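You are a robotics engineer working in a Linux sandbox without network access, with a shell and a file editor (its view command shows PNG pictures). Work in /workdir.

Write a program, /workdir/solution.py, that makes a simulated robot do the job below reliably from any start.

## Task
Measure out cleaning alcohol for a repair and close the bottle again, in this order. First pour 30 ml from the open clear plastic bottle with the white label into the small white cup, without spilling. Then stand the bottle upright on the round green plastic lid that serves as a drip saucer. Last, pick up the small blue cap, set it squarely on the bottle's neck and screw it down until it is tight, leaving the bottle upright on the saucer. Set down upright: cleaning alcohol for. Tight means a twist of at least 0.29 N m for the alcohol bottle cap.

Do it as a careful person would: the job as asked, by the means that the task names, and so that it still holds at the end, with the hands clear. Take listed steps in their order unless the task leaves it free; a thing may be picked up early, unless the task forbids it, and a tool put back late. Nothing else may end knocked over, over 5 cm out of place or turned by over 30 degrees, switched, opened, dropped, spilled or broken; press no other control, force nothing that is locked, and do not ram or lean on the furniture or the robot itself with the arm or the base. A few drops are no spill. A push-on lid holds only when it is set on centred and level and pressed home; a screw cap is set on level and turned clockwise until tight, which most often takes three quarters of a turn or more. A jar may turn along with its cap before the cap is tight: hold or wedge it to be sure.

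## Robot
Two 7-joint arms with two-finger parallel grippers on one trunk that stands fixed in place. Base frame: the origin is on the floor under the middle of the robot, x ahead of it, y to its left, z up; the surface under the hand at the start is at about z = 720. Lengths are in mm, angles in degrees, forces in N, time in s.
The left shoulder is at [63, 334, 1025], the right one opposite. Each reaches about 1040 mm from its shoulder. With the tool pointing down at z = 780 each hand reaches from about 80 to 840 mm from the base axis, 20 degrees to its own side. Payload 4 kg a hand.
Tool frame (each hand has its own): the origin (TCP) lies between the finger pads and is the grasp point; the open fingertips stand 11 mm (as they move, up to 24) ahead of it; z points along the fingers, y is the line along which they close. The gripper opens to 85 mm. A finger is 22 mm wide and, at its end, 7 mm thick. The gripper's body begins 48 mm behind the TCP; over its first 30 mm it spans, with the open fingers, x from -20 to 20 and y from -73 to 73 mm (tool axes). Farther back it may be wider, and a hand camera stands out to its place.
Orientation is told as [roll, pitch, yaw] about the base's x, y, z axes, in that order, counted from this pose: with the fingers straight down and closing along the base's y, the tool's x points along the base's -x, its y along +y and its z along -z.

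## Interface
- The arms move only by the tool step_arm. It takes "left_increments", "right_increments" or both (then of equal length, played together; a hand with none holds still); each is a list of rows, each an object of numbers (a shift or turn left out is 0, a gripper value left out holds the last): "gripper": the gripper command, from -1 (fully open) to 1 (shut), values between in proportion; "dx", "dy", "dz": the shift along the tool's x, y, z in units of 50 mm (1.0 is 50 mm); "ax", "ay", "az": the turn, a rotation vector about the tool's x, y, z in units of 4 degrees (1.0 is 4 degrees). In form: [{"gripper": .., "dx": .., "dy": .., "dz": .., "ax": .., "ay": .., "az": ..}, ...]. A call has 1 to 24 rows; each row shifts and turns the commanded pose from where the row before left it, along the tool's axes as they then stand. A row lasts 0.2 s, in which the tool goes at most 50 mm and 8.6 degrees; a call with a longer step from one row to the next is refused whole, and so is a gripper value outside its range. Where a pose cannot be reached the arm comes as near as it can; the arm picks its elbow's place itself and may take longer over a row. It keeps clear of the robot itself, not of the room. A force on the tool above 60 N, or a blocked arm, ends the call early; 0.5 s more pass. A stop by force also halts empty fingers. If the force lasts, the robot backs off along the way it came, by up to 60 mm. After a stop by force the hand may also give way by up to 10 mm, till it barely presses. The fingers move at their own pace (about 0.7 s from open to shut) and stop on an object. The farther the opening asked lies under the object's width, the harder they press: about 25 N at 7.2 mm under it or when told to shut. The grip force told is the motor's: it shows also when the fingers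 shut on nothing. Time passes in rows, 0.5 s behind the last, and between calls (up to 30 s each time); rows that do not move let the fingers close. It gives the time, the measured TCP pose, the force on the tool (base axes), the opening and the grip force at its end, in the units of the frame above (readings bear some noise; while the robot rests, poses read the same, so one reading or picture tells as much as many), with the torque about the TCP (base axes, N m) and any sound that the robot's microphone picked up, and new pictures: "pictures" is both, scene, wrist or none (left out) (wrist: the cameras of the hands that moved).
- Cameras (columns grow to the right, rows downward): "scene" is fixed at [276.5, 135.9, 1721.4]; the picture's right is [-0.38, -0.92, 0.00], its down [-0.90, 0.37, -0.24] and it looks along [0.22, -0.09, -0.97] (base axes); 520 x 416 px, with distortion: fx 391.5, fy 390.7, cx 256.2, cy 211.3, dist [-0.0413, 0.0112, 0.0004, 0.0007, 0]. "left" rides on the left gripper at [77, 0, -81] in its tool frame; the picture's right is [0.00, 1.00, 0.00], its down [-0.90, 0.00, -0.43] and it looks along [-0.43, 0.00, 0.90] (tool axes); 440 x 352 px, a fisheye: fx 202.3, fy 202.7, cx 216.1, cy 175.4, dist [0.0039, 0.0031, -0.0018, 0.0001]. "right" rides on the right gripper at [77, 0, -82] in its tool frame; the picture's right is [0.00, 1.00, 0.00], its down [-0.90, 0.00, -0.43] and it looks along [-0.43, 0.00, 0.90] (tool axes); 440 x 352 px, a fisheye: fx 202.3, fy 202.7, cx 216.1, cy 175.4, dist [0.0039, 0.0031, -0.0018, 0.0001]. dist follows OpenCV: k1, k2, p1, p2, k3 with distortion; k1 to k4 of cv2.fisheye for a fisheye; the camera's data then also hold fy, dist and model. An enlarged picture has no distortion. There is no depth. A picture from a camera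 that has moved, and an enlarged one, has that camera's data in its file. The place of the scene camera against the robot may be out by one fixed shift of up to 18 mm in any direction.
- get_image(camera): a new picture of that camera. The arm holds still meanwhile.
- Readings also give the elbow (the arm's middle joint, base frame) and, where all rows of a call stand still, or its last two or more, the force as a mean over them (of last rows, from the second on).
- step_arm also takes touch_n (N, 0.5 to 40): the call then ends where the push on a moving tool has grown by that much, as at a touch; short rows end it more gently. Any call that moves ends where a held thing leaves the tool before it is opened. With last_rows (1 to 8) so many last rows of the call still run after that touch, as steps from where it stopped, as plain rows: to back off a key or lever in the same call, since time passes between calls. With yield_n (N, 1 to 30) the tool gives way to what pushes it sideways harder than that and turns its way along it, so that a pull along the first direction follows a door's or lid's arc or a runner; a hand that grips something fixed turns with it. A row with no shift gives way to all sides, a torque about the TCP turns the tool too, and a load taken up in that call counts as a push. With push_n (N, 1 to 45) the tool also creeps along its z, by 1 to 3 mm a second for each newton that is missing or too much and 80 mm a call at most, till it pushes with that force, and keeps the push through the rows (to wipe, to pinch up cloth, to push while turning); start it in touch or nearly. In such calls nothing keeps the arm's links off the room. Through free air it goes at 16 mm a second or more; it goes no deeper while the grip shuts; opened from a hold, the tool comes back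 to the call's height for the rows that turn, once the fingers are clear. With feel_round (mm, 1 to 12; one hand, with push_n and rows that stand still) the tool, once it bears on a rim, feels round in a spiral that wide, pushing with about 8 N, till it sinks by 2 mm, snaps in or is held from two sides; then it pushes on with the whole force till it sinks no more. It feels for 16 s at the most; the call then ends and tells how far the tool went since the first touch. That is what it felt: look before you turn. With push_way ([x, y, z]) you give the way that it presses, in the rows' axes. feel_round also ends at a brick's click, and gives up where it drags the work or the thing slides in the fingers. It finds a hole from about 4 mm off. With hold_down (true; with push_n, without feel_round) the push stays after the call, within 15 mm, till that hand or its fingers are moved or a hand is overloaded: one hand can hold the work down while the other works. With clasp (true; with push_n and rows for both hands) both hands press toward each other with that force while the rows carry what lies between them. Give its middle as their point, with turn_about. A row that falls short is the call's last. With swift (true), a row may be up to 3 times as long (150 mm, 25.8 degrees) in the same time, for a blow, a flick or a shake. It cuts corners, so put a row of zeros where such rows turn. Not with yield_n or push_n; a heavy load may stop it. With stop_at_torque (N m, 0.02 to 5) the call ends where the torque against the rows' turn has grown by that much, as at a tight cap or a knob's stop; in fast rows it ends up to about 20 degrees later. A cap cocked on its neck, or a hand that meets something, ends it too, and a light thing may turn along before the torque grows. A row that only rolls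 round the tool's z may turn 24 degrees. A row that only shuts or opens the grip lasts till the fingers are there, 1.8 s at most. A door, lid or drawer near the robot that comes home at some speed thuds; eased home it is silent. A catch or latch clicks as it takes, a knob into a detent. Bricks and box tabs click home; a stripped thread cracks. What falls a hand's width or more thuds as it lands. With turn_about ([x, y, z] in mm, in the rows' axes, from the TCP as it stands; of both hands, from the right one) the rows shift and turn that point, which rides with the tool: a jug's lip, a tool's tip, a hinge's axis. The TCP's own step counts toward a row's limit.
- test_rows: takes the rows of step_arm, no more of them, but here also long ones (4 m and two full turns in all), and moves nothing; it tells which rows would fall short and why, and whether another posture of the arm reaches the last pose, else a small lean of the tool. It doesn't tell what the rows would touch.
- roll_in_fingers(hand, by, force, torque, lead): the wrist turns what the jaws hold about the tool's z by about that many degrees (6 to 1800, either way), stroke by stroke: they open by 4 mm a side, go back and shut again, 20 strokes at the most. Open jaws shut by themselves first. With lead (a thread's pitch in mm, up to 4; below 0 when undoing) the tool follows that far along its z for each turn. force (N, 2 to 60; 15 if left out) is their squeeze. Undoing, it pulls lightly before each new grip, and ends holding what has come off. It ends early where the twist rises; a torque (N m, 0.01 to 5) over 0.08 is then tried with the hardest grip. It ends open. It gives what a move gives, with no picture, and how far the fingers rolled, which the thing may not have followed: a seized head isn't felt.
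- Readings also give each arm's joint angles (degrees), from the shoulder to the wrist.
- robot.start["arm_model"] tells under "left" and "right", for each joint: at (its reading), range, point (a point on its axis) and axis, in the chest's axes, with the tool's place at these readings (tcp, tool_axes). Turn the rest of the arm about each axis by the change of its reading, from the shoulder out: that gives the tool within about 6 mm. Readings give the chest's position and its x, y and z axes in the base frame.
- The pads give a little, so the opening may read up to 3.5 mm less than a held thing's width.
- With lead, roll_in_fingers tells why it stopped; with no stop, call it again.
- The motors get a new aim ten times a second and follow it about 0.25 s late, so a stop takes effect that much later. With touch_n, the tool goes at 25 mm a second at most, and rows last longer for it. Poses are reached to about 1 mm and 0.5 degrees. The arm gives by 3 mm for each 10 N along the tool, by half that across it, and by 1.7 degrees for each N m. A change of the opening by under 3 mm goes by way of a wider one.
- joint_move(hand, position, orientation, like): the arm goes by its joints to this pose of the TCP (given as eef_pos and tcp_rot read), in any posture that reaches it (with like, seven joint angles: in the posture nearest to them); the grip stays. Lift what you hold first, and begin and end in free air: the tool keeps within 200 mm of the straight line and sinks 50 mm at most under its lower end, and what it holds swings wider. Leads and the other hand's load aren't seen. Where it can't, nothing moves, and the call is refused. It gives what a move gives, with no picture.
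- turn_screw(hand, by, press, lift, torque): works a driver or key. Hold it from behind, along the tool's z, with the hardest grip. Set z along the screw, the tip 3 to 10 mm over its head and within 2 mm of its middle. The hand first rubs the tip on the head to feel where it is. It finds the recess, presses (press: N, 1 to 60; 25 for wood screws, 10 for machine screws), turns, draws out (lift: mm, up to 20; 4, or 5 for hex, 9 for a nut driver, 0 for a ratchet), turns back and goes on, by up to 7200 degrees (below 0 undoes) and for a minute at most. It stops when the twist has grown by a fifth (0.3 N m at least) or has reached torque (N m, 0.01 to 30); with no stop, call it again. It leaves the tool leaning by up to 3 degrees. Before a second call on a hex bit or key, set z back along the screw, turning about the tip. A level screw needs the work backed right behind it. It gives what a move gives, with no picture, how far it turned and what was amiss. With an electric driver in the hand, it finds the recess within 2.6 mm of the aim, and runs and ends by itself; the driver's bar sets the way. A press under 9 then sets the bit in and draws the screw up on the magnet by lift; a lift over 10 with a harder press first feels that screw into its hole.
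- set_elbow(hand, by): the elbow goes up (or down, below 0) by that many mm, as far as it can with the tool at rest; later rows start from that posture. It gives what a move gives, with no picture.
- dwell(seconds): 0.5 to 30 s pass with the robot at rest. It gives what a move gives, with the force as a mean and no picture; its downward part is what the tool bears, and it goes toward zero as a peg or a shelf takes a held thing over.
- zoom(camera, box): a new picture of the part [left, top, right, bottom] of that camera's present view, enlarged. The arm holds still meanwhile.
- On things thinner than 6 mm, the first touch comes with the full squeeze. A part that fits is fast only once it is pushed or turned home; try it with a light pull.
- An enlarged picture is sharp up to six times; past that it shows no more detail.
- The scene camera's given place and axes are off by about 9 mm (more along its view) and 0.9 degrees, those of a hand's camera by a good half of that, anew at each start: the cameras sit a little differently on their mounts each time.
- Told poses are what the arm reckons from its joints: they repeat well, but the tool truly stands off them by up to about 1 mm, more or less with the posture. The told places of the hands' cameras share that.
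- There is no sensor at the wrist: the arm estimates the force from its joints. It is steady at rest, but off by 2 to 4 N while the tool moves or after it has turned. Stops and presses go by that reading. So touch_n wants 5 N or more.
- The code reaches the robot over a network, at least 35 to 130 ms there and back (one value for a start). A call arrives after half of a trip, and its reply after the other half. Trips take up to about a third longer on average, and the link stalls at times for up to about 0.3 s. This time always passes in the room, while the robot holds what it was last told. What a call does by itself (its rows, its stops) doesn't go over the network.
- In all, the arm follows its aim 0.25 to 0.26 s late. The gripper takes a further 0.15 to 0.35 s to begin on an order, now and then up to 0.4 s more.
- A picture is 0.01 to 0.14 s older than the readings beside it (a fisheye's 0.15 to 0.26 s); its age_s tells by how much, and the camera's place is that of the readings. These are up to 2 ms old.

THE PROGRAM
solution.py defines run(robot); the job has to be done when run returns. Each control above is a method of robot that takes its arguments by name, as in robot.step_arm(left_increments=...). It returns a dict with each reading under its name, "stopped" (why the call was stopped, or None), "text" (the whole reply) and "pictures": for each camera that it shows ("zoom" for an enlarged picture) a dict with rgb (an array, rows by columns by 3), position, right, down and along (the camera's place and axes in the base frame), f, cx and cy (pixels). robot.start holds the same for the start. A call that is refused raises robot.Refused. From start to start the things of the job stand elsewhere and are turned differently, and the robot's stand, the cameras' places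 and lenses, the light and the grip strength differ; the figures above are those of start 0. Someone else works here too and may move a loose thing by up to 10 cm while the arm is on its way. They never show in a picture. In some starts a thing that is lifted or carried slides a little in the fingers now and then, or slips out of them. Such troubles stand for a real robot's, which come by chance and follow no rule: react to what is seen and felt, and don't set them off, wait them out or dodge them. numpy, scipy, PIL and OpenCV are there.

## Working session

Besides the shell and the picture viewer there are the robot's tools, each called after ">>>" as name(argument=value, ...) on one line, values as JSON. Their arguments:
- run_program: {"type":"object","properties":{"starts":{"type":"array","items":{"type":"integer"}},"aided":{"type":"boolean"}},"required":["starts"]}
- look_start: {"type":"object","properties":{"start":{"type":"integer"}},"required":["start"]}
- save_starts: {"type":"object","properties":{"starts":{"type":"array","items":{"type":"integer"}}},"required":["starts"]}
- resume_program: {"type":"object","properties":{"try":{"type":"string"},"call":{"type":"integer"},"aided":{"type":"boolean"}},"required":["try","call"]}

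Start 0 reads:
clock: 0.0
left_eef_pos: [492.0, 389.4, 1030.0]
left_tcp_rot: [0.1, -0.1, 0.0]
left_force: [0.0, 0.0, 0.0]
left_moment: [0.0, 0.0, 0.0]
left_opening: 85.1
left_grasp_force: 0.0
left_joint angles: [34.2, 27.2, 65.1, 88.7, -24.9, 79.9, -147.2]
left_elbow: [228.0, 227.1, 1396.1]
right_eef_pos: [534.0, -102.2, 1020.1]
right_tcp_rot: [0.0, 0.0, 0.0]
right_force: [0.0, 0.0, 0.0]
right_moment: [0.0, 0.0, 0.0]
right_opening: 85.1
right_grasp_force: 0.1
right_joint angles: [8.3, 34.7, -32.7, 68.4, 18.1, 81.8, 141.2]
right_elbow: [295.1, -302.0, 1373.0]
chest position: [0.1, -0.0, 1024.8]
chest axes: [[1.0, 0.0, 0.0], [0.0, 1.0, 0.0], [0.0, 0.0, 1.0]]
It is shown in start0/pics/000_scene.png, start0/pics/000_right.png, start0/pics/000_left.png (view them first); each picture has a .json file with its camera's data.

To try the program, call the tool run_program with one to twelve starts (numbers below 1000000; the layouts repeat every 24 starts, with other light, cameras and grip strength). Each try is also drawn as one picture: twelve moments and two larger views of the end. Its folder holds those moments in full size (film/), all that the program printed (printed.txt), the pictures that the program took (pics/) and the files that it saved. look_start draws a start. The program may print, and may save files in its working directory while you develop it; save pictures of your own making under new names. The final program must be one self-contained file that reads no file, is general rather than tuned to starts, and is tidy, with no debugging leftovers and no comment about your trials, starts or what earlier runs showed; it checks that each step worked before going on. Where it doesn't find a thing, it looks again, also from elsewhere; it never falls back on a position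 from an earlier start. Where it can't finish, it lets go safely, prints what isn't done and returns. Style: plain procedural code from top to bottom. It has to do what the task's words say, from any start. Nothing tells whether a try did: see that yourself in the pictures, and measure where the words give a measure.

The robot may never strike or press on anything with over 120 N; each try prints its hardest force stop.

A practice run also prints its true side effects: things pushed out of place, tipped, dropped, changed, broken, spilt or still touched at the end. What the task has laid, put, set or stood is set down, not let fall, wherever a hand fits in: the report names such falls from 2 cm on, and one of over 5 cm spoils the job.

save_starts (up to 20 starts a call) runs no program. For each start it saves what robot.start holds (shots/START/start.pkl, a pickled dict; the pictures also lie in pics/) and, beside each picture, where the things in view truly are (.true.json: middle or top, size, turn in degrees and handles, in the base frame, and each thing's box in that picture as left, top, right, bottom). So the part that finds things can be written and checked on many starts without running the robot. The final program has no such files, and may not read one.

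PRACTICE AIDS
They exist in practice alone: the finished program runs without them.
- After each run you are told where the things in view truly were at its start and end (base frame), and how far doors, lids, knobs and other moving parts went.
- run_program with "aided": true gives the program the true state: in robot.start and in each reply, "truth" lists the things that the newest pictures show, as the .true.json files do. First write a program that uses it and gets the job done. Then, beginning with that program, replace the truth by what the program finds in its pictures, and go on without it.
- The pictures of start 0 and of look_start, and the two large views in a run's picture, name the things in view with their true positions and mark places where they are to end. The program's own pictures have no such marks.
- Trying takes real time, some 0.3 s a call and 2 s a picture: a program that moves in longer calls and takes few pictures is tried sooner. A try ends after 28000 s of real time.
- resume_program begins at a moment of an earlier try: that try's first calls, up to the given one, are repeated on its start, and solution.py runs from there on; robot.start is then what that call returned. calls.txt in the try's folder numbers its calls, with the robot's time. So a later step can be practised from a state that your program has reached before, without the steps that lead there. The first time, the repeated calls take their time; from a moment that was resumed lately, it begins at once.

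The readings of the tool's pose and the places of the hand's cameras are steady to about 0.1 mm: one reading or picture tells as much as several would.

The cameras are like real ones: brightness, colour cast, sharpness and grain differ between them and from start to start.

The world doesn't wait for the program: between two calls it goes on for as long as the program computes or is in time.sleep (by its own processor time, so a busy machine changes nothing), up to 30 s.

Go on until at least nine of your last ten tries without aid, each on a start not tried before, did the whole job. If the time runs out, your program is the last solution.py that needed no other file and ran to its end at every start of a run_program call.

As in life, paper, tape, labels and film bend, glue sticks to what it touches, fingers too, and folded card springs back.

```bash
cd /workdir; ls -laR . | head -50; cat start0/pics/*.json; python3 -V; nproc; pip list 2>/dev/null
```

```text
.:
total 16
drwxr-xr-x  4 agent agent 4096 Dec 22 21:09 .
drwxr-xr-x 22 root  root  4096 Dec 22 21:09 ..
drwxr-xr-x  2 agent agent 4096 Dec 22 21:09 pics
drwxr-xr-x  3 agent agent 4096 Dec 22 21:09 start0

./pics:
total 8
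drwxr-xr-x 2 agent agent 4096 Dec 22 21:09 .
drwxr-xr-x 4 agent agent 4096 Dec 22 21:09 ..

./start0:
total 12
drwxr-xr-x 3 agent agent 4096 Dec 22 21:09 .
drwxr-xr-x 4 agent agent 4096 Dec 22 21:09 ..
drwxr-xr-x 2 agent agent 4096 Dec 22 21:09 pics

./start0/pics:
total 860
drwxr-xr-x 2 agent agent   4096 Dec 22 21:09 .
drwxr-xr-x 3 agent agent   4096 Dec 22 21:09 ..
-rw-r--r-- 1 agent agent    271 Jan  1  1970 000_left.json
-rw-r--r-- 1 agent agent 260012 Jan  1  1970 000_left.png
-rw-r--r-- 1 agent agent    272 Jan  1  1970 000_right.json
-rw-r--r-- 1 agent agent 234191 Jan  1  1970 000_right.png
-rw-r--r-- 1 agent agent    274 Jan  1  1970 000_scene.json
-rw-r--r-- 1 agent agent 359606 Jan  1  1970 000_scene.png
{"position": [415.7, 388.4, 1111.1], "right": [-0.0014, 1.0, -0.0008], "down": [0.9021, 0.0016, 0.4316], "along": [0.4316, -0.0001, -0.9021], "f": 202.3, "cx": 216.1, "cy": 175.4, "fy": 202.7, "dist": [0.0039, 0.0031, -0.0018, 0.0001], "model": "fisheye", "age_s": 0.226}{"position": [456.0, -101.2, 1100.6], "right": [-0.0017, 1.0, -0.0026], "down": [0.9027, 0.0026, 0.4301], "along": [0.4301, -0.0017, -0.9027], "f": 202.3, "cx": 216.1, "cy": 175.4, "fy": 202.7, "dist": [0.0039, 0.0031, -0.0018, 0.0001], "model": "fisheye", "age_s": 0.192}{"position": [276.5, 135.9, 1721.4], "right": [-0.3845, -0.9231, 0.0], "down": [-0.8969, 0.3736, -0.2366], "along": [0.2184, -0.091, -0.9716], "f": 391.5, "cx": 256.2, "cy": 211.3, "fy": 390.7, "dist": [-0.0413, 0.0112, 0.0004, 0.0007, 0], "model": "radial", "age_s": 0.082}Python 3.13.15
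2
```

View /workdir/start0/pics/000_scene.png

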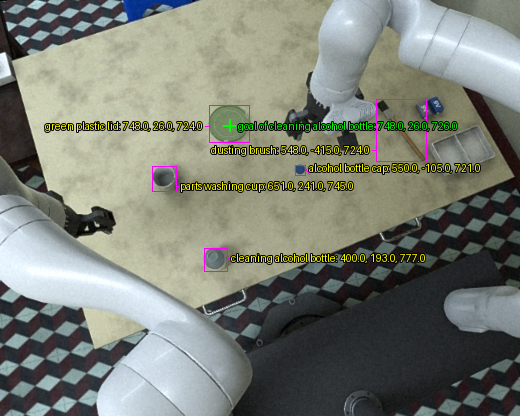

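View /workdir/start0/pics/000_right.png

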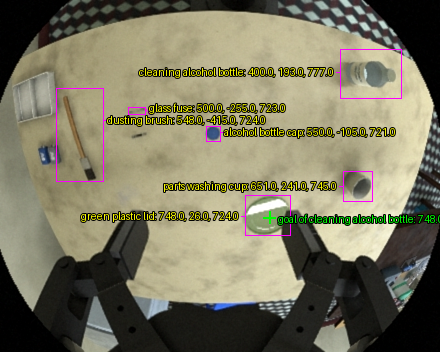

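View /workdir/start0/pics/000_left.png

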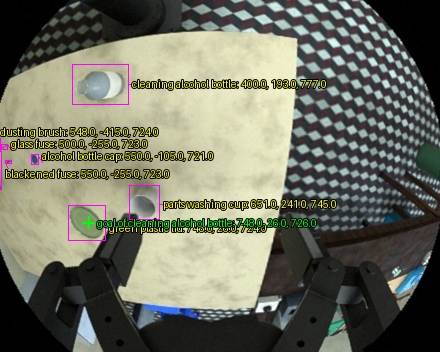

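>>> save_starts(starts=[0,1,2,3,4,5,6,7,8,9,10,11,12,13,14,15,16,17,18,19])

```text
shots/0: start.pkl, pics/000_scene.true.json, pics/000_right.true.json, pics/000_left.true.json
shots/1: start.pkl, pics/000_scene.true.json, pics/000_right.true.json, pics/000_left.true.json
shots/2: start.pkl, pics/000_scene.true.json, pics/000_right.true.json, pics/000_left.true.json
shots/3: start.pkl, pics/000_scene.true.json, pics/000_right.true.json, pics/000_left.true.json
shots/4: start.pkl, pics/000_scene.true.json, pics/000_right.true.json, pics/000_left.true.json
shots/5: start.pkl, pics/000_scene.true.json, pics/000_right.true.json, pics/000_left.true.json
shots/6: start.pkl, pics/000_scene.true.json, pics/000_right.true.json, pics/000_left.true.json
shots/7: start.pkl, pics/000_scene.true.json, pics/000_right.true.json, pics/000_left.true.json
shots/8: start.pkl, pics/000_scene.true.json, pics/000_right.true.json, pics/000_left.true.json
shots/9: start.pkl, pics/000_scene.true.json, pics/000_right.true.json, pics/000_left.true.json
shots/10: start.pkl, pics/000_scene.true.json, pics/000_right.true.json, pics/000_left.true.json
shots/11: start.pkl, pics/000_scene.true.json, pics/000_right.true.json, pics/000_left.true.json
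shots/12: start.pkl, pics/000_scene.true.json, pics/000_right.true.json, pics/000_left.true.json
shots/13: start.pkl, pics/000_scene.true.json, pics/000_right.true.json, pics/000_left.true.json
shots/14: start.pkl, pics/000_scene.true.json, pics/000_right.true.json, pics/000_left.true.json
shots/15: start.pkl, pics/000_scene.true.json, pics/000_right.true.json, pics/000_left.true.json
shots/16: start.pkl, pics/000_scene.true.json, pics/000_right.true.json, pics/000_left.true.json
shots/17: start.pkl, pics/000_scene.true.json, pics/000_right.true.json, pics/000_left.true.json
shots/18: start.pkl, pics/000_scene.true.json, pics/000_right.true.json, pics/000_left.true.json
shots/19: start.pkl, pics/000_scene.true.json, pics/000_right.true.json, pics/000_left.true.json
```

```bash
cd /workdir; ls shots/0 shots/0/pics; cat shots/0/pics/000_scene.true.json; echo; cat shots/0/pics/000_right.true.json; echo; python3 -c "
import pickle
d=pickle.load(open('shots/0/start.pkl','rb'))
for k,v in d.items():
    if k=='pictures':
        for c,p in v.items(): print(c,{a:(b if a!='rgb' else b.shape) for a,b in p.items()})
    else: print(k,repr(v))
"; python3 -c "
import cv2,scipy,numpy;print(cv2.__version__,scipy.__version__,numpy.__version__)
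import matplotlib"
```

```text
shots/0:
pics
start.pkl

shots/0/pics:
000_left.json
000_left.png
000_left.true.json
000_right.json
000_right.png
000_right.true.json
000_scene.json
000_scene.png
000_scene.true.json
{"time_s": 0.0, "things": [{"name": "cleaning alcohol bottle", "centre": [400.0, 193.0, 777.0], "size": [50.0, 50.0, 115.0], "yaw": 6.0, "tilt": 0, "foot_top_z": [720.0, 835.0], "box": [204, 248, 227, 271]}, {"name": "parts washing cup", "centre": [651.0, 241.0, 745.0], "size": [60.0, 58.0, 50.0], "yaw": -153.0, "tilt": 0, "foot_top_z": [720.0, 770.0], "box": [152, 166, 176, 191]}, {"name": "green plastic lid", "centre": [748.0, 26.0, 724.0], "size": [112.0, 112.0, 9.0], "yaw": 176.0, "tilt": 0, "foot_top_z": [720.0, 729.0], "box": [209, 105, 249, 142]}, {"name": "alcohol bottle cap", "centre": [550.0, -105.0, 721.0], "size": [27.0, 27.0, 3.0], "yaw": 90.0, "tilt": 0, "foot_top_z": [720.0, 723.0], "box": [295, 165, 305, 175]}, {"name": "blackened fuse", "centre": [550.0, -255.0, 723.0], "size": [32.0, 6.0, 6.0], "yaw": 100.0, "tilt": 0, "foot_top_z": [720.0, 726.0]}, {"name": "glass fuse", "centre": [500.0, -255.0, 723.0], "size": [32.0, 6.0, 6.0], "yaw": 100.0, "tilt": 0, "foot_top_z": [720.0, 726.0]}, {"name": "dusting brush", "centre": [548.0, -415.0, 724.0], "size": [207.0, 24.0, 8.0], "yaw": 10.0, "tilt": 0, "foot_top_z": [720.0, 728.0], "box": [376, 99, 426, 161]}]}
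{"time_s": 0.0, "things": [{"name": "cleaning alcohol bottle", "centre": [400.0, 193.0, 777.0], "size": [50.0, 50.0, 115.0], "yaw": 6.0, "tilt": 0, "foot_top_z": [720.0, 835.0], "box": [340, 49, 401, 98]}, {"name": "parts washing cup", "centre": [651.0, 241.0, 745.0], "size": [60.0, 58.0, 50.0], "yaw": -153.0, "tilt": 0, "foot_top_z": [720.0, 770.0], "box": [343, 171, 372, 201]}, {"name": "green plastic lid", "centre": [748.0, 26.0, 724.0], "size": [112.0, 112.0, 9.0], "yaw": 176.0, "tilt": 0, "foot_top_z": [720.0, 729.0], "box": [245, 195, 290, 235]}, {"name": "alcohol bottle cap", "centre": [550.0, -105.0, 721.0], "size": [27.0, 27.0, 3.0], "yaw": 90.0, "tilt": 0, "foot_top_z": [720.0, 723.0], "box": [206, 126, 220, 141]}, {"name": "blackened fuse", "centre": [550.0, -255.0, 723.0], "size": [32.0, 6.0, 6.0], "yaw": 100.0, "tilt": 0, "foot_top_z": [720.0, 726.0]}, {"name": "glass fuse", "centre": [500.0, -255.0, 723.0], "size": [32.0, 6.0, 6.0], "yaw": 100.0, "tilt": 0, "foot_top_z": [720.0, 726.0], "box": [128, 107, 145, 114]}, {"name": "dusting brush", "centre": [548.0, -415.0, 724.0], "size": [207.0, 24.0, 8.0], "yaw": 10.0, "tilt": 0, "foot_top_z": [720.0, 728.0], "box": [56, 88, 103, 181]}]}
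stopped None
text 'clock: 0.0\nleft_eef_pos: [492.0, 389.4, 1030.0]\nleft_tcp_rot: [0.1, -0.1, 0.0]\nleft_force: [0.0, 0.0, 0.0]\nleft_moment: [0.0, 0.0, 0.0]\nleft_opening: 85.1\nleft_grasp_force: 0.0\nleft_joint angles: [34.2, 27.2, 65.1, 88.7, -24.9, 79.9, -147.2]\nleft_elbow: [228.0, 227.1, 1396.1]\nright_eef_pos: [534.0, -102.2, 1020.1]\nright_tcp_rot: [0.0, 0.0, 0.0]\nright_force: [0.0, 0.0, 0.0]\nright_moment: [0.0, 0.0, 0.0]\nright_opening: 85.1\nright_grasp_force: 0.1\nright_joint angles: [8.3, 34.7, -32.7, 68.4, 18.1, 81.8, 141.2]\nright_elbow: [295.1, -302.0, 1373.0]\nchest position: [0.1, -0.0, 1024.8]\nchest axes: [[1.0, 0.0, 0.0], [0.0, 1.0, 0.0], [0.0, 0.0, 1.0]]'
clock 0.0
left_eef_pos [492.0, 389.4, 1030.0]
left_tcp_rot [0.1, -0.1, 0.0]
left_force [0.0, 0.0, 0.0]
left_moment [0.0, 0.0, 0.0]
left_opening 85.1
left_grasp_force 0.0
left_joint angles [34.2, 27.2, 65.1, 88.7, -24.9, 79.9, -147.2]
left_elbow [228.0, 227.1, 1396.1]
right_eef_pos [534.0, -102.2, 1020.1]
right_tcp_rot [0.0, 0.0, 0.0]
right_force [0.0, 0.0, 0.0]
right_moment [0.0, 0.0, 0.0]
right_opening 85.1
right_grasp_force 0.1
right_joint angles [8.3, 34.7, -32.7, 68.4, 18.1, 81.8, 141.2]
right_elbow [295.1, -302.0, 1373.0]
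chest position [0.1, -0.0, 1024.8]
chest axes [[1.0, 0.0, 0.0], [0.0, 1.0, 0.0], [0.0, 0.0, 1.0]]
scene {'position': array([ 276.5,  135.9, 1721.4]), 'right': array([-0.3845, -0.9231,  0.    ]), 'down': array([-0.8969,  0.3736, -0.2366]), 'along': array([ 0.2184, -0.091 , -0.9716]), 'f': 391.5, 'cx': 256.2, 'cy': 211.3, 'fy': 390.7, 'dist': array([-0.0413,  0.0112,  0.0004,  0.0007,  0.    ]), 'model': 'radial', 'age_s': 0.082, 'rgb': (416, 520, 3)}
right {'position': array([ 456. , -101.2, 1100.6]), 'right': array([-0.0017,  1.    , -0.0026]), 'down': array([0.9027, 0.0026, 0.4301]), 'along': array([ 0.4301, -0.0017, -0.9027]), 'f': 202.3, 'cx': 216.1, 'cy': 175.4, 'fy': 202.7, 'dist': array([ 0.0039,  0.0031, -0.0018,  0.0001]), 'model': 'fisheye', 'age_s': 0.192, 'rgb': (352, 440, 3)}
left {'position': array([ 415.7,  388.4, 1111.1]), 'right': array([-1.4e-03,  1.0e+00, -8.0e-04]), 'down': array([0.9021, 0.0016, 0.4316]), 'along': array([ 4.316e-01, -1.000e-04, -9.021e-01]), 'f': 202.3, 'cx': 216.1, 'cy': 175.4, 'fy': 202.7, 'dist': array([ 0.0039,  0.0031, -0.0018,  0.0001]), 'model': 'fisheye', 'age_s': 0.226, 'rgb': (352, 440, 3)}
arm_model {'left': {'at': [34.2, 27.18, 65.09, 88.75, -24.89, 79.91, -147.19], 'range': [[-175.0, 175.0], [-126.0, 126.0], [-175.0, 175.0], [2.0, 145.0], [-175.0, 175.0], [-117.0, 117.0], [-175.0, 175.0]], 'point': [[60.0, 330.0, -128.4], [63.0, 334.4, 0.0], [146.1, 285.7, 187.1], [228.3, 226.6, 371.7], [403.6, 332.7, 333.0], [491.4, 389.1, 314.7], [491.8, 389.1, 147.2]], 'axis': [[0.0, 0.0, -1.0], [0.5621, 0.8271, 0.0], [0.3778, -0.2567, 0.8896], [-0.4305, 0.8019, 0.4143], [0.8278, 0.5338, -0.1729], [-0.542, 0.8404, -0.0003], [0.0021, 0.001, -1.0]], 'slides': [False, False, False, False, False, False, False], 'tcp': [492.1, 389.3, 5.2],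 'tool_axes': [[-1.0, -0.0002, -0.0021], [-0.0002, 1.0, 0.001], [0.0021, 0.001, -1.0]]}, 'right': {'at': [8.35, 34.7, -32.66, 68.4, 18.12, 81.79, 141.22], 'range': [[-175.0, 175.0], [-126.0, 126.0], [-175.0, 175.0], [2.0, 145.0], [-175.0, 175.0], [-117.0, 117.0], [-175.0, 175.0]], 'point': [[60.0, -330.0, -128.4], [60.8, -335.3, 0.0], [180.2, -324.2, 173.0], [295.1, -301.9, 347.9], [452.3, -167.8, 320.0], [533.9, -101.9, 304.9], [533.8, -101.9, 137.5]], 'axis': [[0.0, 0.0, 1.0], [-0.1452, 0.9894, 0.0], [-0.5633, -0.0827, -0.8221], [-0.5612, 0.7686, 0.3072], [-0.7713, -0.6203, 0.1429], [-0.6268, 0.7792, -0.0007], [-0.0004, 0.0006, 1.0]], 'slides': [False, False, False, False, False, False, False], 'tcp': [533.9, -102.0, -4.6], 'tool_axes': [[-1.0, -0.0005, -0.0003], [-0.0005, 1.0, -0.0006], [0.0004, -0.0006, -1.0]]}}
4.12.0 1.16.1 2.3.5Traceback (most recent call last):
  File "<string>", line 3, in <module>
    import matplotlib
ModuleNotFoundError: No module named 'matplotlib'
```

>>> save_starts(starts=[20,21,22,23,24,25,26,27,28,29,30,31,32,33,34,35,36,37,38,39])

```text
shots/20: start.pkl, pics/000_scene.true.json, pics/000_right.true.json, pics/000_left.true.json
shots/21: start.pkl, pics/000_scene.true.json, pics/000_right.true.json, pics/000_left.true.json
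shots/22: start.pkl, pics/000_scene.true.json, pics/000_right.true.json, pics/000_left.true.json
shots/23: start.pkl, pics/000_scene.true.json, pics/000_right.true.json, pics/000_left.true.json
shots/24: start.pkl, pics/000_scene.true.json, pics/000_right.true.json, pics/000_left.true.json
shots/25: start.pkl, pics/000_scene.true.json, pics/000_right.true.json, pics/000_left.true.json
shots/26: start.pkl, pics/000_scene.true.json, pics/000_right.true.json, pics/000_left.true.json
shots/27: start.pkl, pics/000_scene.true.json, pics/000_right.true.json, pics/000_left.true.json
shots/28: start.pkl, pics/000_scene.true.json, pics/000_right.true.json, pics/000_left.true.json
shots/29: start.pkl, pics/000_scene.true.json, pics/000_right.true.json, pics/000_left.true.json
shots/30: start.pkl, pics/000_scene.true.json, pics/000_right.true.json, pics/000_left.true.json
shots/31: start.pkl, pics/000_scene.true.json, pics/000_right.true.json, pics/000_left.true.json
shots/32: start.pkl, pics/000_scene.true.json, pics/000_right.true.json, pics/000_left.true.json
shots/33: start.pkl, pics/000_scene.true.json, pics/000_right.true.json, pics/000_left.true.json
shots/34: start.pkl, pics/000_scene.true.json, pics/000_right.true.json, pics/000_left.true.json
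shots/35: start.pkl, pics/000_scene.true.json, pics/000_right.true.json, pics/000_left.true.json
shots/36: start.pkl, pics/000_scene.true.json, pics/000_right.true.json, pics/000_left.true.json
shots/37: start.pkl, pics/000_scene.true.json, pics/000_right.true.json, pics/000_left.true.json
shots/38: start.pkl, pics/000_scene.true.json, pics/000_right.true.json, pics/000_left.true.json
shots/39: start.pkl, pics/000_scene.true.json, pics/000_right.true.json, pics/000_left.true.json
```

```bash
cd /workdir; cat > /tmp/a.py <<'E'
import json,pickle,numpy as np,cv2
for s in range(40):
    th={}
    for c in ['scene','left','right']:
        for t in json.load(open(f'shots/{s}/pics/000_{c}.true.json'))['things']: th[t['name']]=t
    d=pickle.load(open(f'shots/{s}/start.pkl','rb'))
    print(s,d['left_eef_pos'],d['right_eef_pos'],d['chest position'],d['pictures']['scene']['position'])
    print('   ',' | '.join(f"{n.split()[-1]} {[int(x) for x in t['centre']]} {[int(x) for x in t['size']]} {t['foot_top_z'][0]:.0f}" for n,t in sorted(th.items()) if 'fuse' not in n))
ims=[cv2.imread(f'shots/{s}/pics/000_scene.png') for s in range(24)]
for k in range(2):
    cv2.imwrite(f'/tmp/m{k}.png',np.vstack([np.hstack(ims[k*12+i*4:k*12+i*4+4]) for i in range(3)]))
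E
python3 /tmp/a.py
```

```text
0 [492.0, 389.4, 1030.0] [534.0, -102.2, 1020.1] [0.1, -0.0, 1024.8] [ 276.5  135.9 1721.4]
    cap [550, -105, 721] [27, 27, 3] 720 | bottle [400, 193, 777] [50, 50, 115] 720 | brush [548, -415, 724] [207, 24, 8] 720 | lid [748, 26, 724] [112, 112, 9] 720 | cup [651, 241, 745] [60, 58, 50] 720
1 [438.1, 139.4, 1042.5] [420.5, -187.2, 1094.9] [0.1, -0.2, 1024.8] [ 639.5 -119.8 1672. ]
    cap [651, -150, 721] [27, 27, 3] 720 | bottle [549, -128, 777] [50, 50, 115] 720 | lid [772, 88, 724] [112, 112, 9] 720 | cup [787, 231, 745] [60, 58, 50] 720
2 [485.1, 415.6, 1018.2] [449.2, -97.2, 1038.4] [-0.0, -0.2, 1024.9] [ 555.1  189.2 1796.3]
    cap [600, -43, 721] [27, 27, 3] 720 | bottle [488, 195, 777] [50, 50, 115] 720 | brush [598, -365, 724] [207, 24, 8] 720 | lid [926, 74, 724] [112, 112, 9] 720 | cup [649, 183, 745] [60, 58, 50] 720
3 [455.0, 67.8, 1066.0] [482.1, -401.0, 1053.5] [-0.2, 0.0, 1024.9] [ 431.7 -177.5 1696.1]
    cap [455, -200, 721] [27, 27, 3] 720 | battery [528, -590, 728] [48, 26, 17] 720 | bottle [405, -212, 777] [50, 50, 115] 720 | brush [498, -465, 724] [207, 24, 8] 720 | lid [602, 36, 724] [112, 112, 9] 720 | battery [528, -550, 728] [48, 26, 17] 720 | cup [552, 176, 745] [60, 58, 50] 720 | tray [380, -590, 731] [150, 100, 22] 720
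4 [521.5, 154.3, 1010.6] [395.2, -234.4, 1106.1] [-0.0, 0.0, 1024.8] [ 505.6 -137.4 1746. ]
    cap [533, -150, 721] [27, 27, 3] 720 | bottle [457, -228, 777] [50, 50, 115] 720 | brush [498, -415, 724] [207, 24, 8] 720 | lid [753, -100, 724] [112, 112, 9] 720 | cup [668, 271, 745] [60, 58, 50] 720
5 [505.4, 500.8, 1072.9] [376.2, 5.2, 1065.9] [-0.0, 0.1, 1024.9] [ 246.4  227.8 1740.7]
    cap [500, 30, 721] [27, 27, 3] 720 | bottle [299, 235, 777] [50, 50, 115] 720 | lid [703, 170, 724] [112, 112, 9] 720 | cup [660, 317, 745] [60, 58, 50] 720
6 [498.9, 344.6, 1040.6] [428.2, -167.9, 1090.1] [0.1, 0.1, 1025.0] [ 672.9  249.5 1759.6]
    bottle [758, 154, 777] [50, 50, 115] 720 | lid [984, 187, 724] [112, 112, 9] 720 | cup [1003, 45, 745] [60, 58, 50] 720
7 [444.0, 121.2, 1063.4] [473.0, -268.0, 1028.8] [0.0, -0.0, 1025.0] [ 218.2   55.6 1695.4]
    cap [362, -150, 721] [27, 27, 3] 720 | battery [528, -540, 728] [48, 26, 17] 720 | bottle [342, -88, 777] [50, 50, 115] 720 | brush [498, -415, 724] [207, 24, 8] 720 | lid [668, -93, 724] [112, 112, 9] 720 | battery [528, -500, 728] [48, 26, 17] 720 | cup [462, 93, 745] [60, 58, 50] 720 | tray [380, -540, 731] [150, 100, 22] 720
8 [422.8, 180.6, 1071.8] [445.9, -114.6, 1089.5] [0.1, -0.0, 1024.8] [ 405.2  -54.5 1838.6]
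    cap [651, -100, 721] [27, 27, 3] 720 | bottle [493, 62, 777] [50, 50, 115] 720 | brush [498, -365, 724] [207, 24, 8] 720 | lid [842, -182, 724] [112, 112, 9] 720 | cup [531, 407, 745] [60, 58, 50] 720
9 [484.8, 245.3, 1059.8] [431.0, -158.6, 1095.3] [-0.1, -0.1, 1025.0] [ 582.2  129.1 1828.1]
    cap [608, -200, 721] [27, 27, 3] 720 | bottle [454, 64, 777] [50, 50, 115] 720 | lid [884, -227, 724] [112, 112, 9] 720 | cup [765, 137, 745] [60, 58, 50] 720
10 [473.8, 266.3, 1008.3] [528.7, -126.3, 1022.7] [0.1, -0.0, 1024.9] [ 520.8   70.5 1777.8]
    cap [634, -100, 721] [27, 27, 3] 720 | bottle [448, 0, 777] [50, 50, 115] 720 | brush [498, -365, 724] [207, 24, 8] 720 | lid [845, 36, 724] [112, 112, 9] 720 | battery [528, -450, 728] [48, 26, 17] 720 | cup [588, 377, 745] [60, 58, 50] 720
11 [429.4, 334.1, 1098.2] [456.3, -57.9, 1004.0] [-0.0, -0.1, 1024.7] [ 894.3  222.2 1657.2]
    cap [686, -100, 721] [27, 27, 3] 720 | bottle [527, 172, 777] [50, 50, 115] 720 | brush [498, -365, 724] [207, 24, 8] 720 | lid [833, 223, 724] [112, 112, 9] 720 | cup [529, 371, 745] [60, 58, 50] 720
12 [432.6, 156.4, 1093.9] [505.7, -199.3, 1020.3] [-0.0, 0.1, 1024.7] [ 388.8 -102.8 1779.6]
    cap [500, -108, 721] [27, 27, 3] 720 | battery [528, -540, 728] [48, 26, 17] 720 | bottle [338, -62, 777] [50, 50, 115] 720 | brush [498, -415, 724] [207, 24, 8] 720 | lid [827, 5, 724] [112, 112, 9] 720 | battery [528, -500, 728] [48, 26, 17] 720 | cup [576, 118, 745] [60, 58, 50] 720
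13 [414.0, 199.9, 1107.1] [511.9, -182.9, 1042.5] [0.1, -0.0, 1024.8] [ 467.5   39.6 1675.9]
    cap [390, -150, 721] [27, 27, 3] 720 | bottle [367, -28, 777] [50, 50, 115] 720 | brush [498, -415, 724] [207, 24, 8] 720 | lid [575, 55, 724] [112, 112, 9] 720 | battery [528, -500, 728] [48, 26, 17] 720 | cup [319, 97, 745] [60, 58, 50] 720
14 [483.8, 247.0, 1037.9] [436.7, -142.6, 1055.1] [0.1, 0.2, 1024.9] [ 469.2   -3.  2047.2]
    cap [500, -134, 721] [27, 27, 3] 720 | bottle [633, 124, 777] [50, 50, 115] 720 | lid [560, -45, 724] [112, 112, 9] 720 | cup [311, 220, 745] [60, 58, 50] 720
15 [478.9, 257.5, 1092.7] [512.8, -178.7, 1036.6] [-0.0, -0.0, 1024.6] [ 546.5  277.7 2139.1]
    cap [428, -100, 721] [27, 27, 3] 720 | battery [578, -490, 728] [48, 26, 17] 720 | bottle [468, 111, 777] [50, 50, 115] 720 | brush [548, -365, 724] [207, 24, 8] 720 | lid [602, -175, 724] [112, 112, 9] 720 | battery [578, -450, 728] [48, 26, 17] 720 | cup [361, 377, 745] [60, 58, 50] 720 | tray [430, -490, 731] [150, 100, 22] 720
16 [533.6, 101.2, 1025.4] [470.2, -270.8, 1092.7] [0.2, 0.0, 1024.9] [ 653.3  -45.  1786.5]
    cap [542, -150, 721] [27, 27, 3] 720 | bottle [619, -185, 777] [50, 50, 115] 720 | brush [598, -415, 724] [207, 24, 8] 720 | lid [795, -164, 724] [112, 112, 9] 720 | cup [519, 329, 745] [60, 58, 50] 720
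17 [450.8, 90.2, 1053.0] [445.9, -372.5, 1035.6] [0.1, 0.1, 1024.8] [ 380.8 -215.5 1706.8]
    cap [387, -200, 721] [27, 27, 3] 720 | battery [578, -590, 728] [48, 26, 17] 720 | bottle [343, -90, 777] [50, 50, 115] 720 | brush [548, -465, 724] [207, 24, 8] 720 | lid [496, -230, 724] [112, 112, 9] 720 | battery [578, -550, 728] [48, 26, 17] 720 | cup [383, 151, 745] [60, 58, 50] 720 | tray [430, -590, 731] [150, 100, 22] 720
18 [420.5, 185.3, 1082.1] [431.4, -159.1, 1057.0] [0.1, 0.0, 1024.9] [ 757.2  160.1 2033.7]
    cap [590, -150, 721] [27, 27, 3] 720 | bottle [658, 7, 777] [50, 50, 115] 720 | brush [548, -415, 724] [207, 24, 8] 720 | lid [769, 106, 724] [112, 112, 9] 720 | cup [554, 304, 745] [60, 58, 50] 720
19 [449.3, 306.6, 1080.1] [375.3, -24.9, 1013.9] [0.1, -0.1, 1024.9] [ 457.7  220.7 1783.7]
    cap [550, -83, 721] [27, 27, 3] 720 | bottle [552, 282, 777] [50, 50, 115] 720 | lid [741, -84, 724] [112, 112, 9] 720 | cup [373, 299, 745] [60, 58, 50] 720
20 [300.1, 581.6, 1062.5] [519.5, -160.6, 1008.2] [-0.3, 0.2, 1024.8] [ 808.7   78.  1835.3]
    cap [699, -200, 721] [27, 27, 3] 720 | bottle [700, 178, 777] [50, 50, 115] 720 | brush [598, -465, 724] [207, 24, 8] 720 | lid [842, -40, 724] [112, 112, 9] 720 | cup [601, -100, 745] [60, 58, 50] 720
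21 [519.0, 353.7, 1018.4] [454.5, -64.6, 1101.6] [-0.1, 0.0, 1024.8] [ 259.   150.4 1666.5]
    cap [450, -150, 721] [27, 27, 3] 720 | bottle [341, 205, 777] [50, 50, 115] 720 | lid [571, 79, 724] [112, 112, 9] 720 | cup [502, 219, 745] [60, 58, 50] 720
22 [493.4, 387.2, 1103.1] [443.0, -123.3, 1066.2] [-0.1, 0.0, 1024.9] [ 845.8  -34.7 1694.6]
    cap [723, -100, 721] [27, 27, 3] 720 | bottle [642, 168, 777] [50, 50, 115] 720 | brush [548, -365, 724] [207, 24, 8] 720 | lid [861, 19, 724] [112, 112, 9] 720 | cup [543, 280, 745] [60, 58, 50] 720
23 [457.0, 293.3, 1088.1] [435.5, -146.4, 1099.8] [-0.1, -0.1, 1024.8] [ 670.3  117.9 1742.8]
    cap [629, -200, 721] [27, 27, 3] 720 | bottle [521, 132, 777] [50, 50, 115] 720 | lid [862, -51, 724] [112, 112, 9] 720 | cup [667, 150, 745] [60, 58, 50] 720
24 [458.9, 290.2, 1077.2] [375.1, -28.9, 1104.3] [-0.2, -0.0, 1024.8] [ 468.1  129.6 1730.1]
    cap [550, -105, 721] [27, 27, 3] 720 | bottle [400, 193, 777] [50, 50, 115] 720 | lid [748, 26, 724] [112, 112, 9] 720 | cup [651, 241, 745] [60, 58, 50] 720
25 [442.2, 127.7, 1078.3] [507.0, -196.1, 1004.1] [0.2, -0.0, 1025.0] [ 446.4  -55.7 1677.5]
    cap [651, -150, 721] [27, 27, 3] 720 | battery [578, -540, 728] [48, 26, 17] 720 | bottle [549, -128, 777] [50, 50, 115] 720 | brush [548, -415, 724] [207, 24, 8] 720 | lid [772, 88, 724] [112, 112, 9] 720 | battery [578, -500, 728] [48, 26, 17] 720 | cup [787, 231, 745] [60, 58, 50] 720 | tray [430, -540, 731] [150, 100, 22] 720
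26 [460.7, 288.6, 1074.1] [372.8, -48.3, 1070.0] [0.0, -0.1, 1024.9] [ 586.1  161.9 1777.3]
    cap [600, -43, 721] [27, 27, 3] 720 | bottle [488, 195, 777] [50, 50, 115] 720 | lid [926, 74, 724] [112, 112, 9] 720 | cup [649, 183, 745] [60, 58, 50] 720
27 [449.8, 94.9, 1059.0] [465.2, -281.1, 1024.1] [-0.2, -0.0, 1024.7] [ 439.1  -88.5 1665.4]
    cap [455, -200, 721] [27, 27, 3] 720 | battery [528, -590, 728] [48, 26, 17] 720 | bottle [405, -212, 777] [50, 50, 115] 720 | brush [498, -465, 724] [207, 24, 8] 720 | lid [602, 36, 724] [112, 112, 9] 720 | battery [528, -550, 728] [48, 26, 17] 720 | cup [552, 176, 745] [60, 58, 50] 720 | tray [380, -590, 731] [150, 100, 22] 720
28 [536.3, 86.2, 1006.7] [420.3, -344.8, 1090.3] [0.1, 0.0, 1024.8] [ 550.7 -100.2 1737.4]
    cap [533, -150, 721] [27, 27, 3] 720 | battery [528, -540, 728] [48, 26, 17] 720 | bottle [457, -228, 777] [50, 50, 115] 720 | brush [498, -415, 724] [207, 24, 8] 720 | lid [753, -100, 724] [112, 112, 9] 720 | battery [528, -500, 728] [48, 26, 17] 720 | cup [668, 271, 745] [60, 58, 50] 720 | tray [380, -540, 731] [150, 100, 22] 720
29 [541.2, 552.0, 1006.0] [376.4, -17.2, 1073.5] [0.0, 0.0, 1024.7] [ 179.8  297.5 1729.9]
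    cap [500, 30, 721] [27, 27, 3] 720 | bottle [299, 235, 777] [50, 50, 115] 720 | lid [703, 170, 724] [112, 112, 9] 720 | cup [660, 317, 745] [60, 58, 50] 720
30 [477.6, 257.7, 1038.7] [443.3, -123.4, 1083.7] [0.1, -0.0, 1024.8] [ 700.6  283.1 1690.2]
    bottle [758, 154, 777] [50, 50, 115] 720 | lid [984, 187, 724] [112, 112, 9] 720 | cup [1003, 45, 745] [60, 58, 50] 720
31 [447.1, 108.2, 1088.5] [446.6, -310.1, 1068.7] [0.0, -0.1, 1024.8] [ 196.6  -97.8 1694.6]
    cap [362, -150, 721] [27, 27, 3] 720 | battery [528, -540, 728] [48, 26, 17] 720 | bottle [342, -88, 777] [50, 50, 115] 720 | brush [498, -415, 724] [207, 24, 8] 720 | lid [668, -93, 724] [112, 112, 9] 720 | battery [528, -500, 728] [48, 26, 17] 720 | cup [462, 93, 745] [60, 58, 50] 720 | tray [380, -540, 731] [150, 100, 22] 720
32 [421.9, 182.2, 1091.3] [505.4, -199.9, 1034.6] [0.1, 0.0, 1024.7] [ 633.2  130.5 1864.8]
    cap [651, -100, 721] [27, 27, 3] 720 | battery [528, -490, 728] [48, 26, 17] 720 | bottle [493, 62, 777] [50, 50, 115] 720 | brush [498, -365, 724] [207, 24, 8] 720 | lid [842, -182, 724] [112, 112, 9] 720 | battery [528, -450, 728] [48, 26, 17] 720 | cup [531, 407, 745] [60, 58, 50] 720 | tray [380, -490, 731] [150, 100, 22] 720
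33 [438.9, 136.6, 1096.6] [420.0, -187.4, 1110.5] [0.0, 0.1, 1024.6] [ 325.2   69.8 1776.6]
    cap [608, -200, 721] [27, 27, 3] 720 | bottle [454, 64, 777] [50, 50, 115] 720 | lid [884, -227, 724] [112, 112, 9] 720 | cup [765, 137, 745] [60, 58, 50] 720
34 [490.1, 234.9, 1069.5] [424.8, -176.9, 1066.5] [-0.1, -0.1, 1024.8] [ 530.9  -43.4 2112.4]
    cap [634, -100, 721] [27, 27, 3] 720 | bottle [448, 0, 777] [50, 50, 115] 720 | brush [498, -365, 724] [207, 24, 8] 720 | lid [845, 36, 724] [112, 112, 9] 720 | battery [528, -450, 728] [48, 26, 17] 720 | cup [588, 377, 745] [60, 58, 50] 720
35 [517.5, 370.5, 1058.8] [372.8, -45.7, 1092.8] [-0.1, -0.0, 1024.7] [ 461.6   47.1 1709.4]
    bottle [527, 172, 777] [50, 50, 115] 720 | lid [833, 223, 724] [112, 112, 9] 720 | cup [529, 371, 745] [60, 58, 50] 720
36 [443.7, 121.2, 1092.1] [421.3, -183.9, 1109.3] [0.0, 0.0, 1024.7] [ 267.   -59.8 1759.8]
    cap [500, -108, 721] [27, 27, 3] 720 | bottle [338, -62, 777] [50, 50, 115] 720 | lid [827, 5, 724] [112, 112, 9] 720 | cup [576, 118, 745] [60, 58, 50] 720
37 [519.2, 159.8, 1020.6] [416.9, -194.9, 1073.0] [-0.1, 0.1, 1024.8] [ 361.5 -127.3 1677.2]
    cap [390, -150, 721] [27, 27, 3] 720 | bottle [367, -28, 777] [50, 50, 115] 720 | brush [498, -415, 724] [207, 24, 8] 720 | lid [575, 55, 724] [112, 112, 9] 720 | cup [319, 97, 745] [60, 58, 50] 720
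38 [474.7, 264.3, 1059.5] [521.1, -153.6, 1023.7] [0.0, -0.0, 1024.8] [ 532.8  205.1 1665.2]
    cap [500, -134, 721] [27, 27, 3] 720 | bottle [633, 124, 777] [50, 50, 115] 720 | brush [498, -465, 724] [207, 24, 8] 720 | lid [560, -45, 724] [112, 112, 9] 720 | cup [311, 220, 745] [60, 58, 50] 720
39 [435.0, 325.0, 1107.6] [449.1, -99.1, 1045.9] [0.1, -0.1, 1024.8] [ 174.9  290.3 2126.9]
    cap [428, -100, 721] [27, 27, 3] 720 | bottle [468, 111, 777] [50, 50, 115] 720 | brush [548, -365, 724] [207, 24, 8] 720 | lid [602, -175, 724] [112, 112, 9] 720 | cup [361, 377, 745] [60, 58, 50] 720
```

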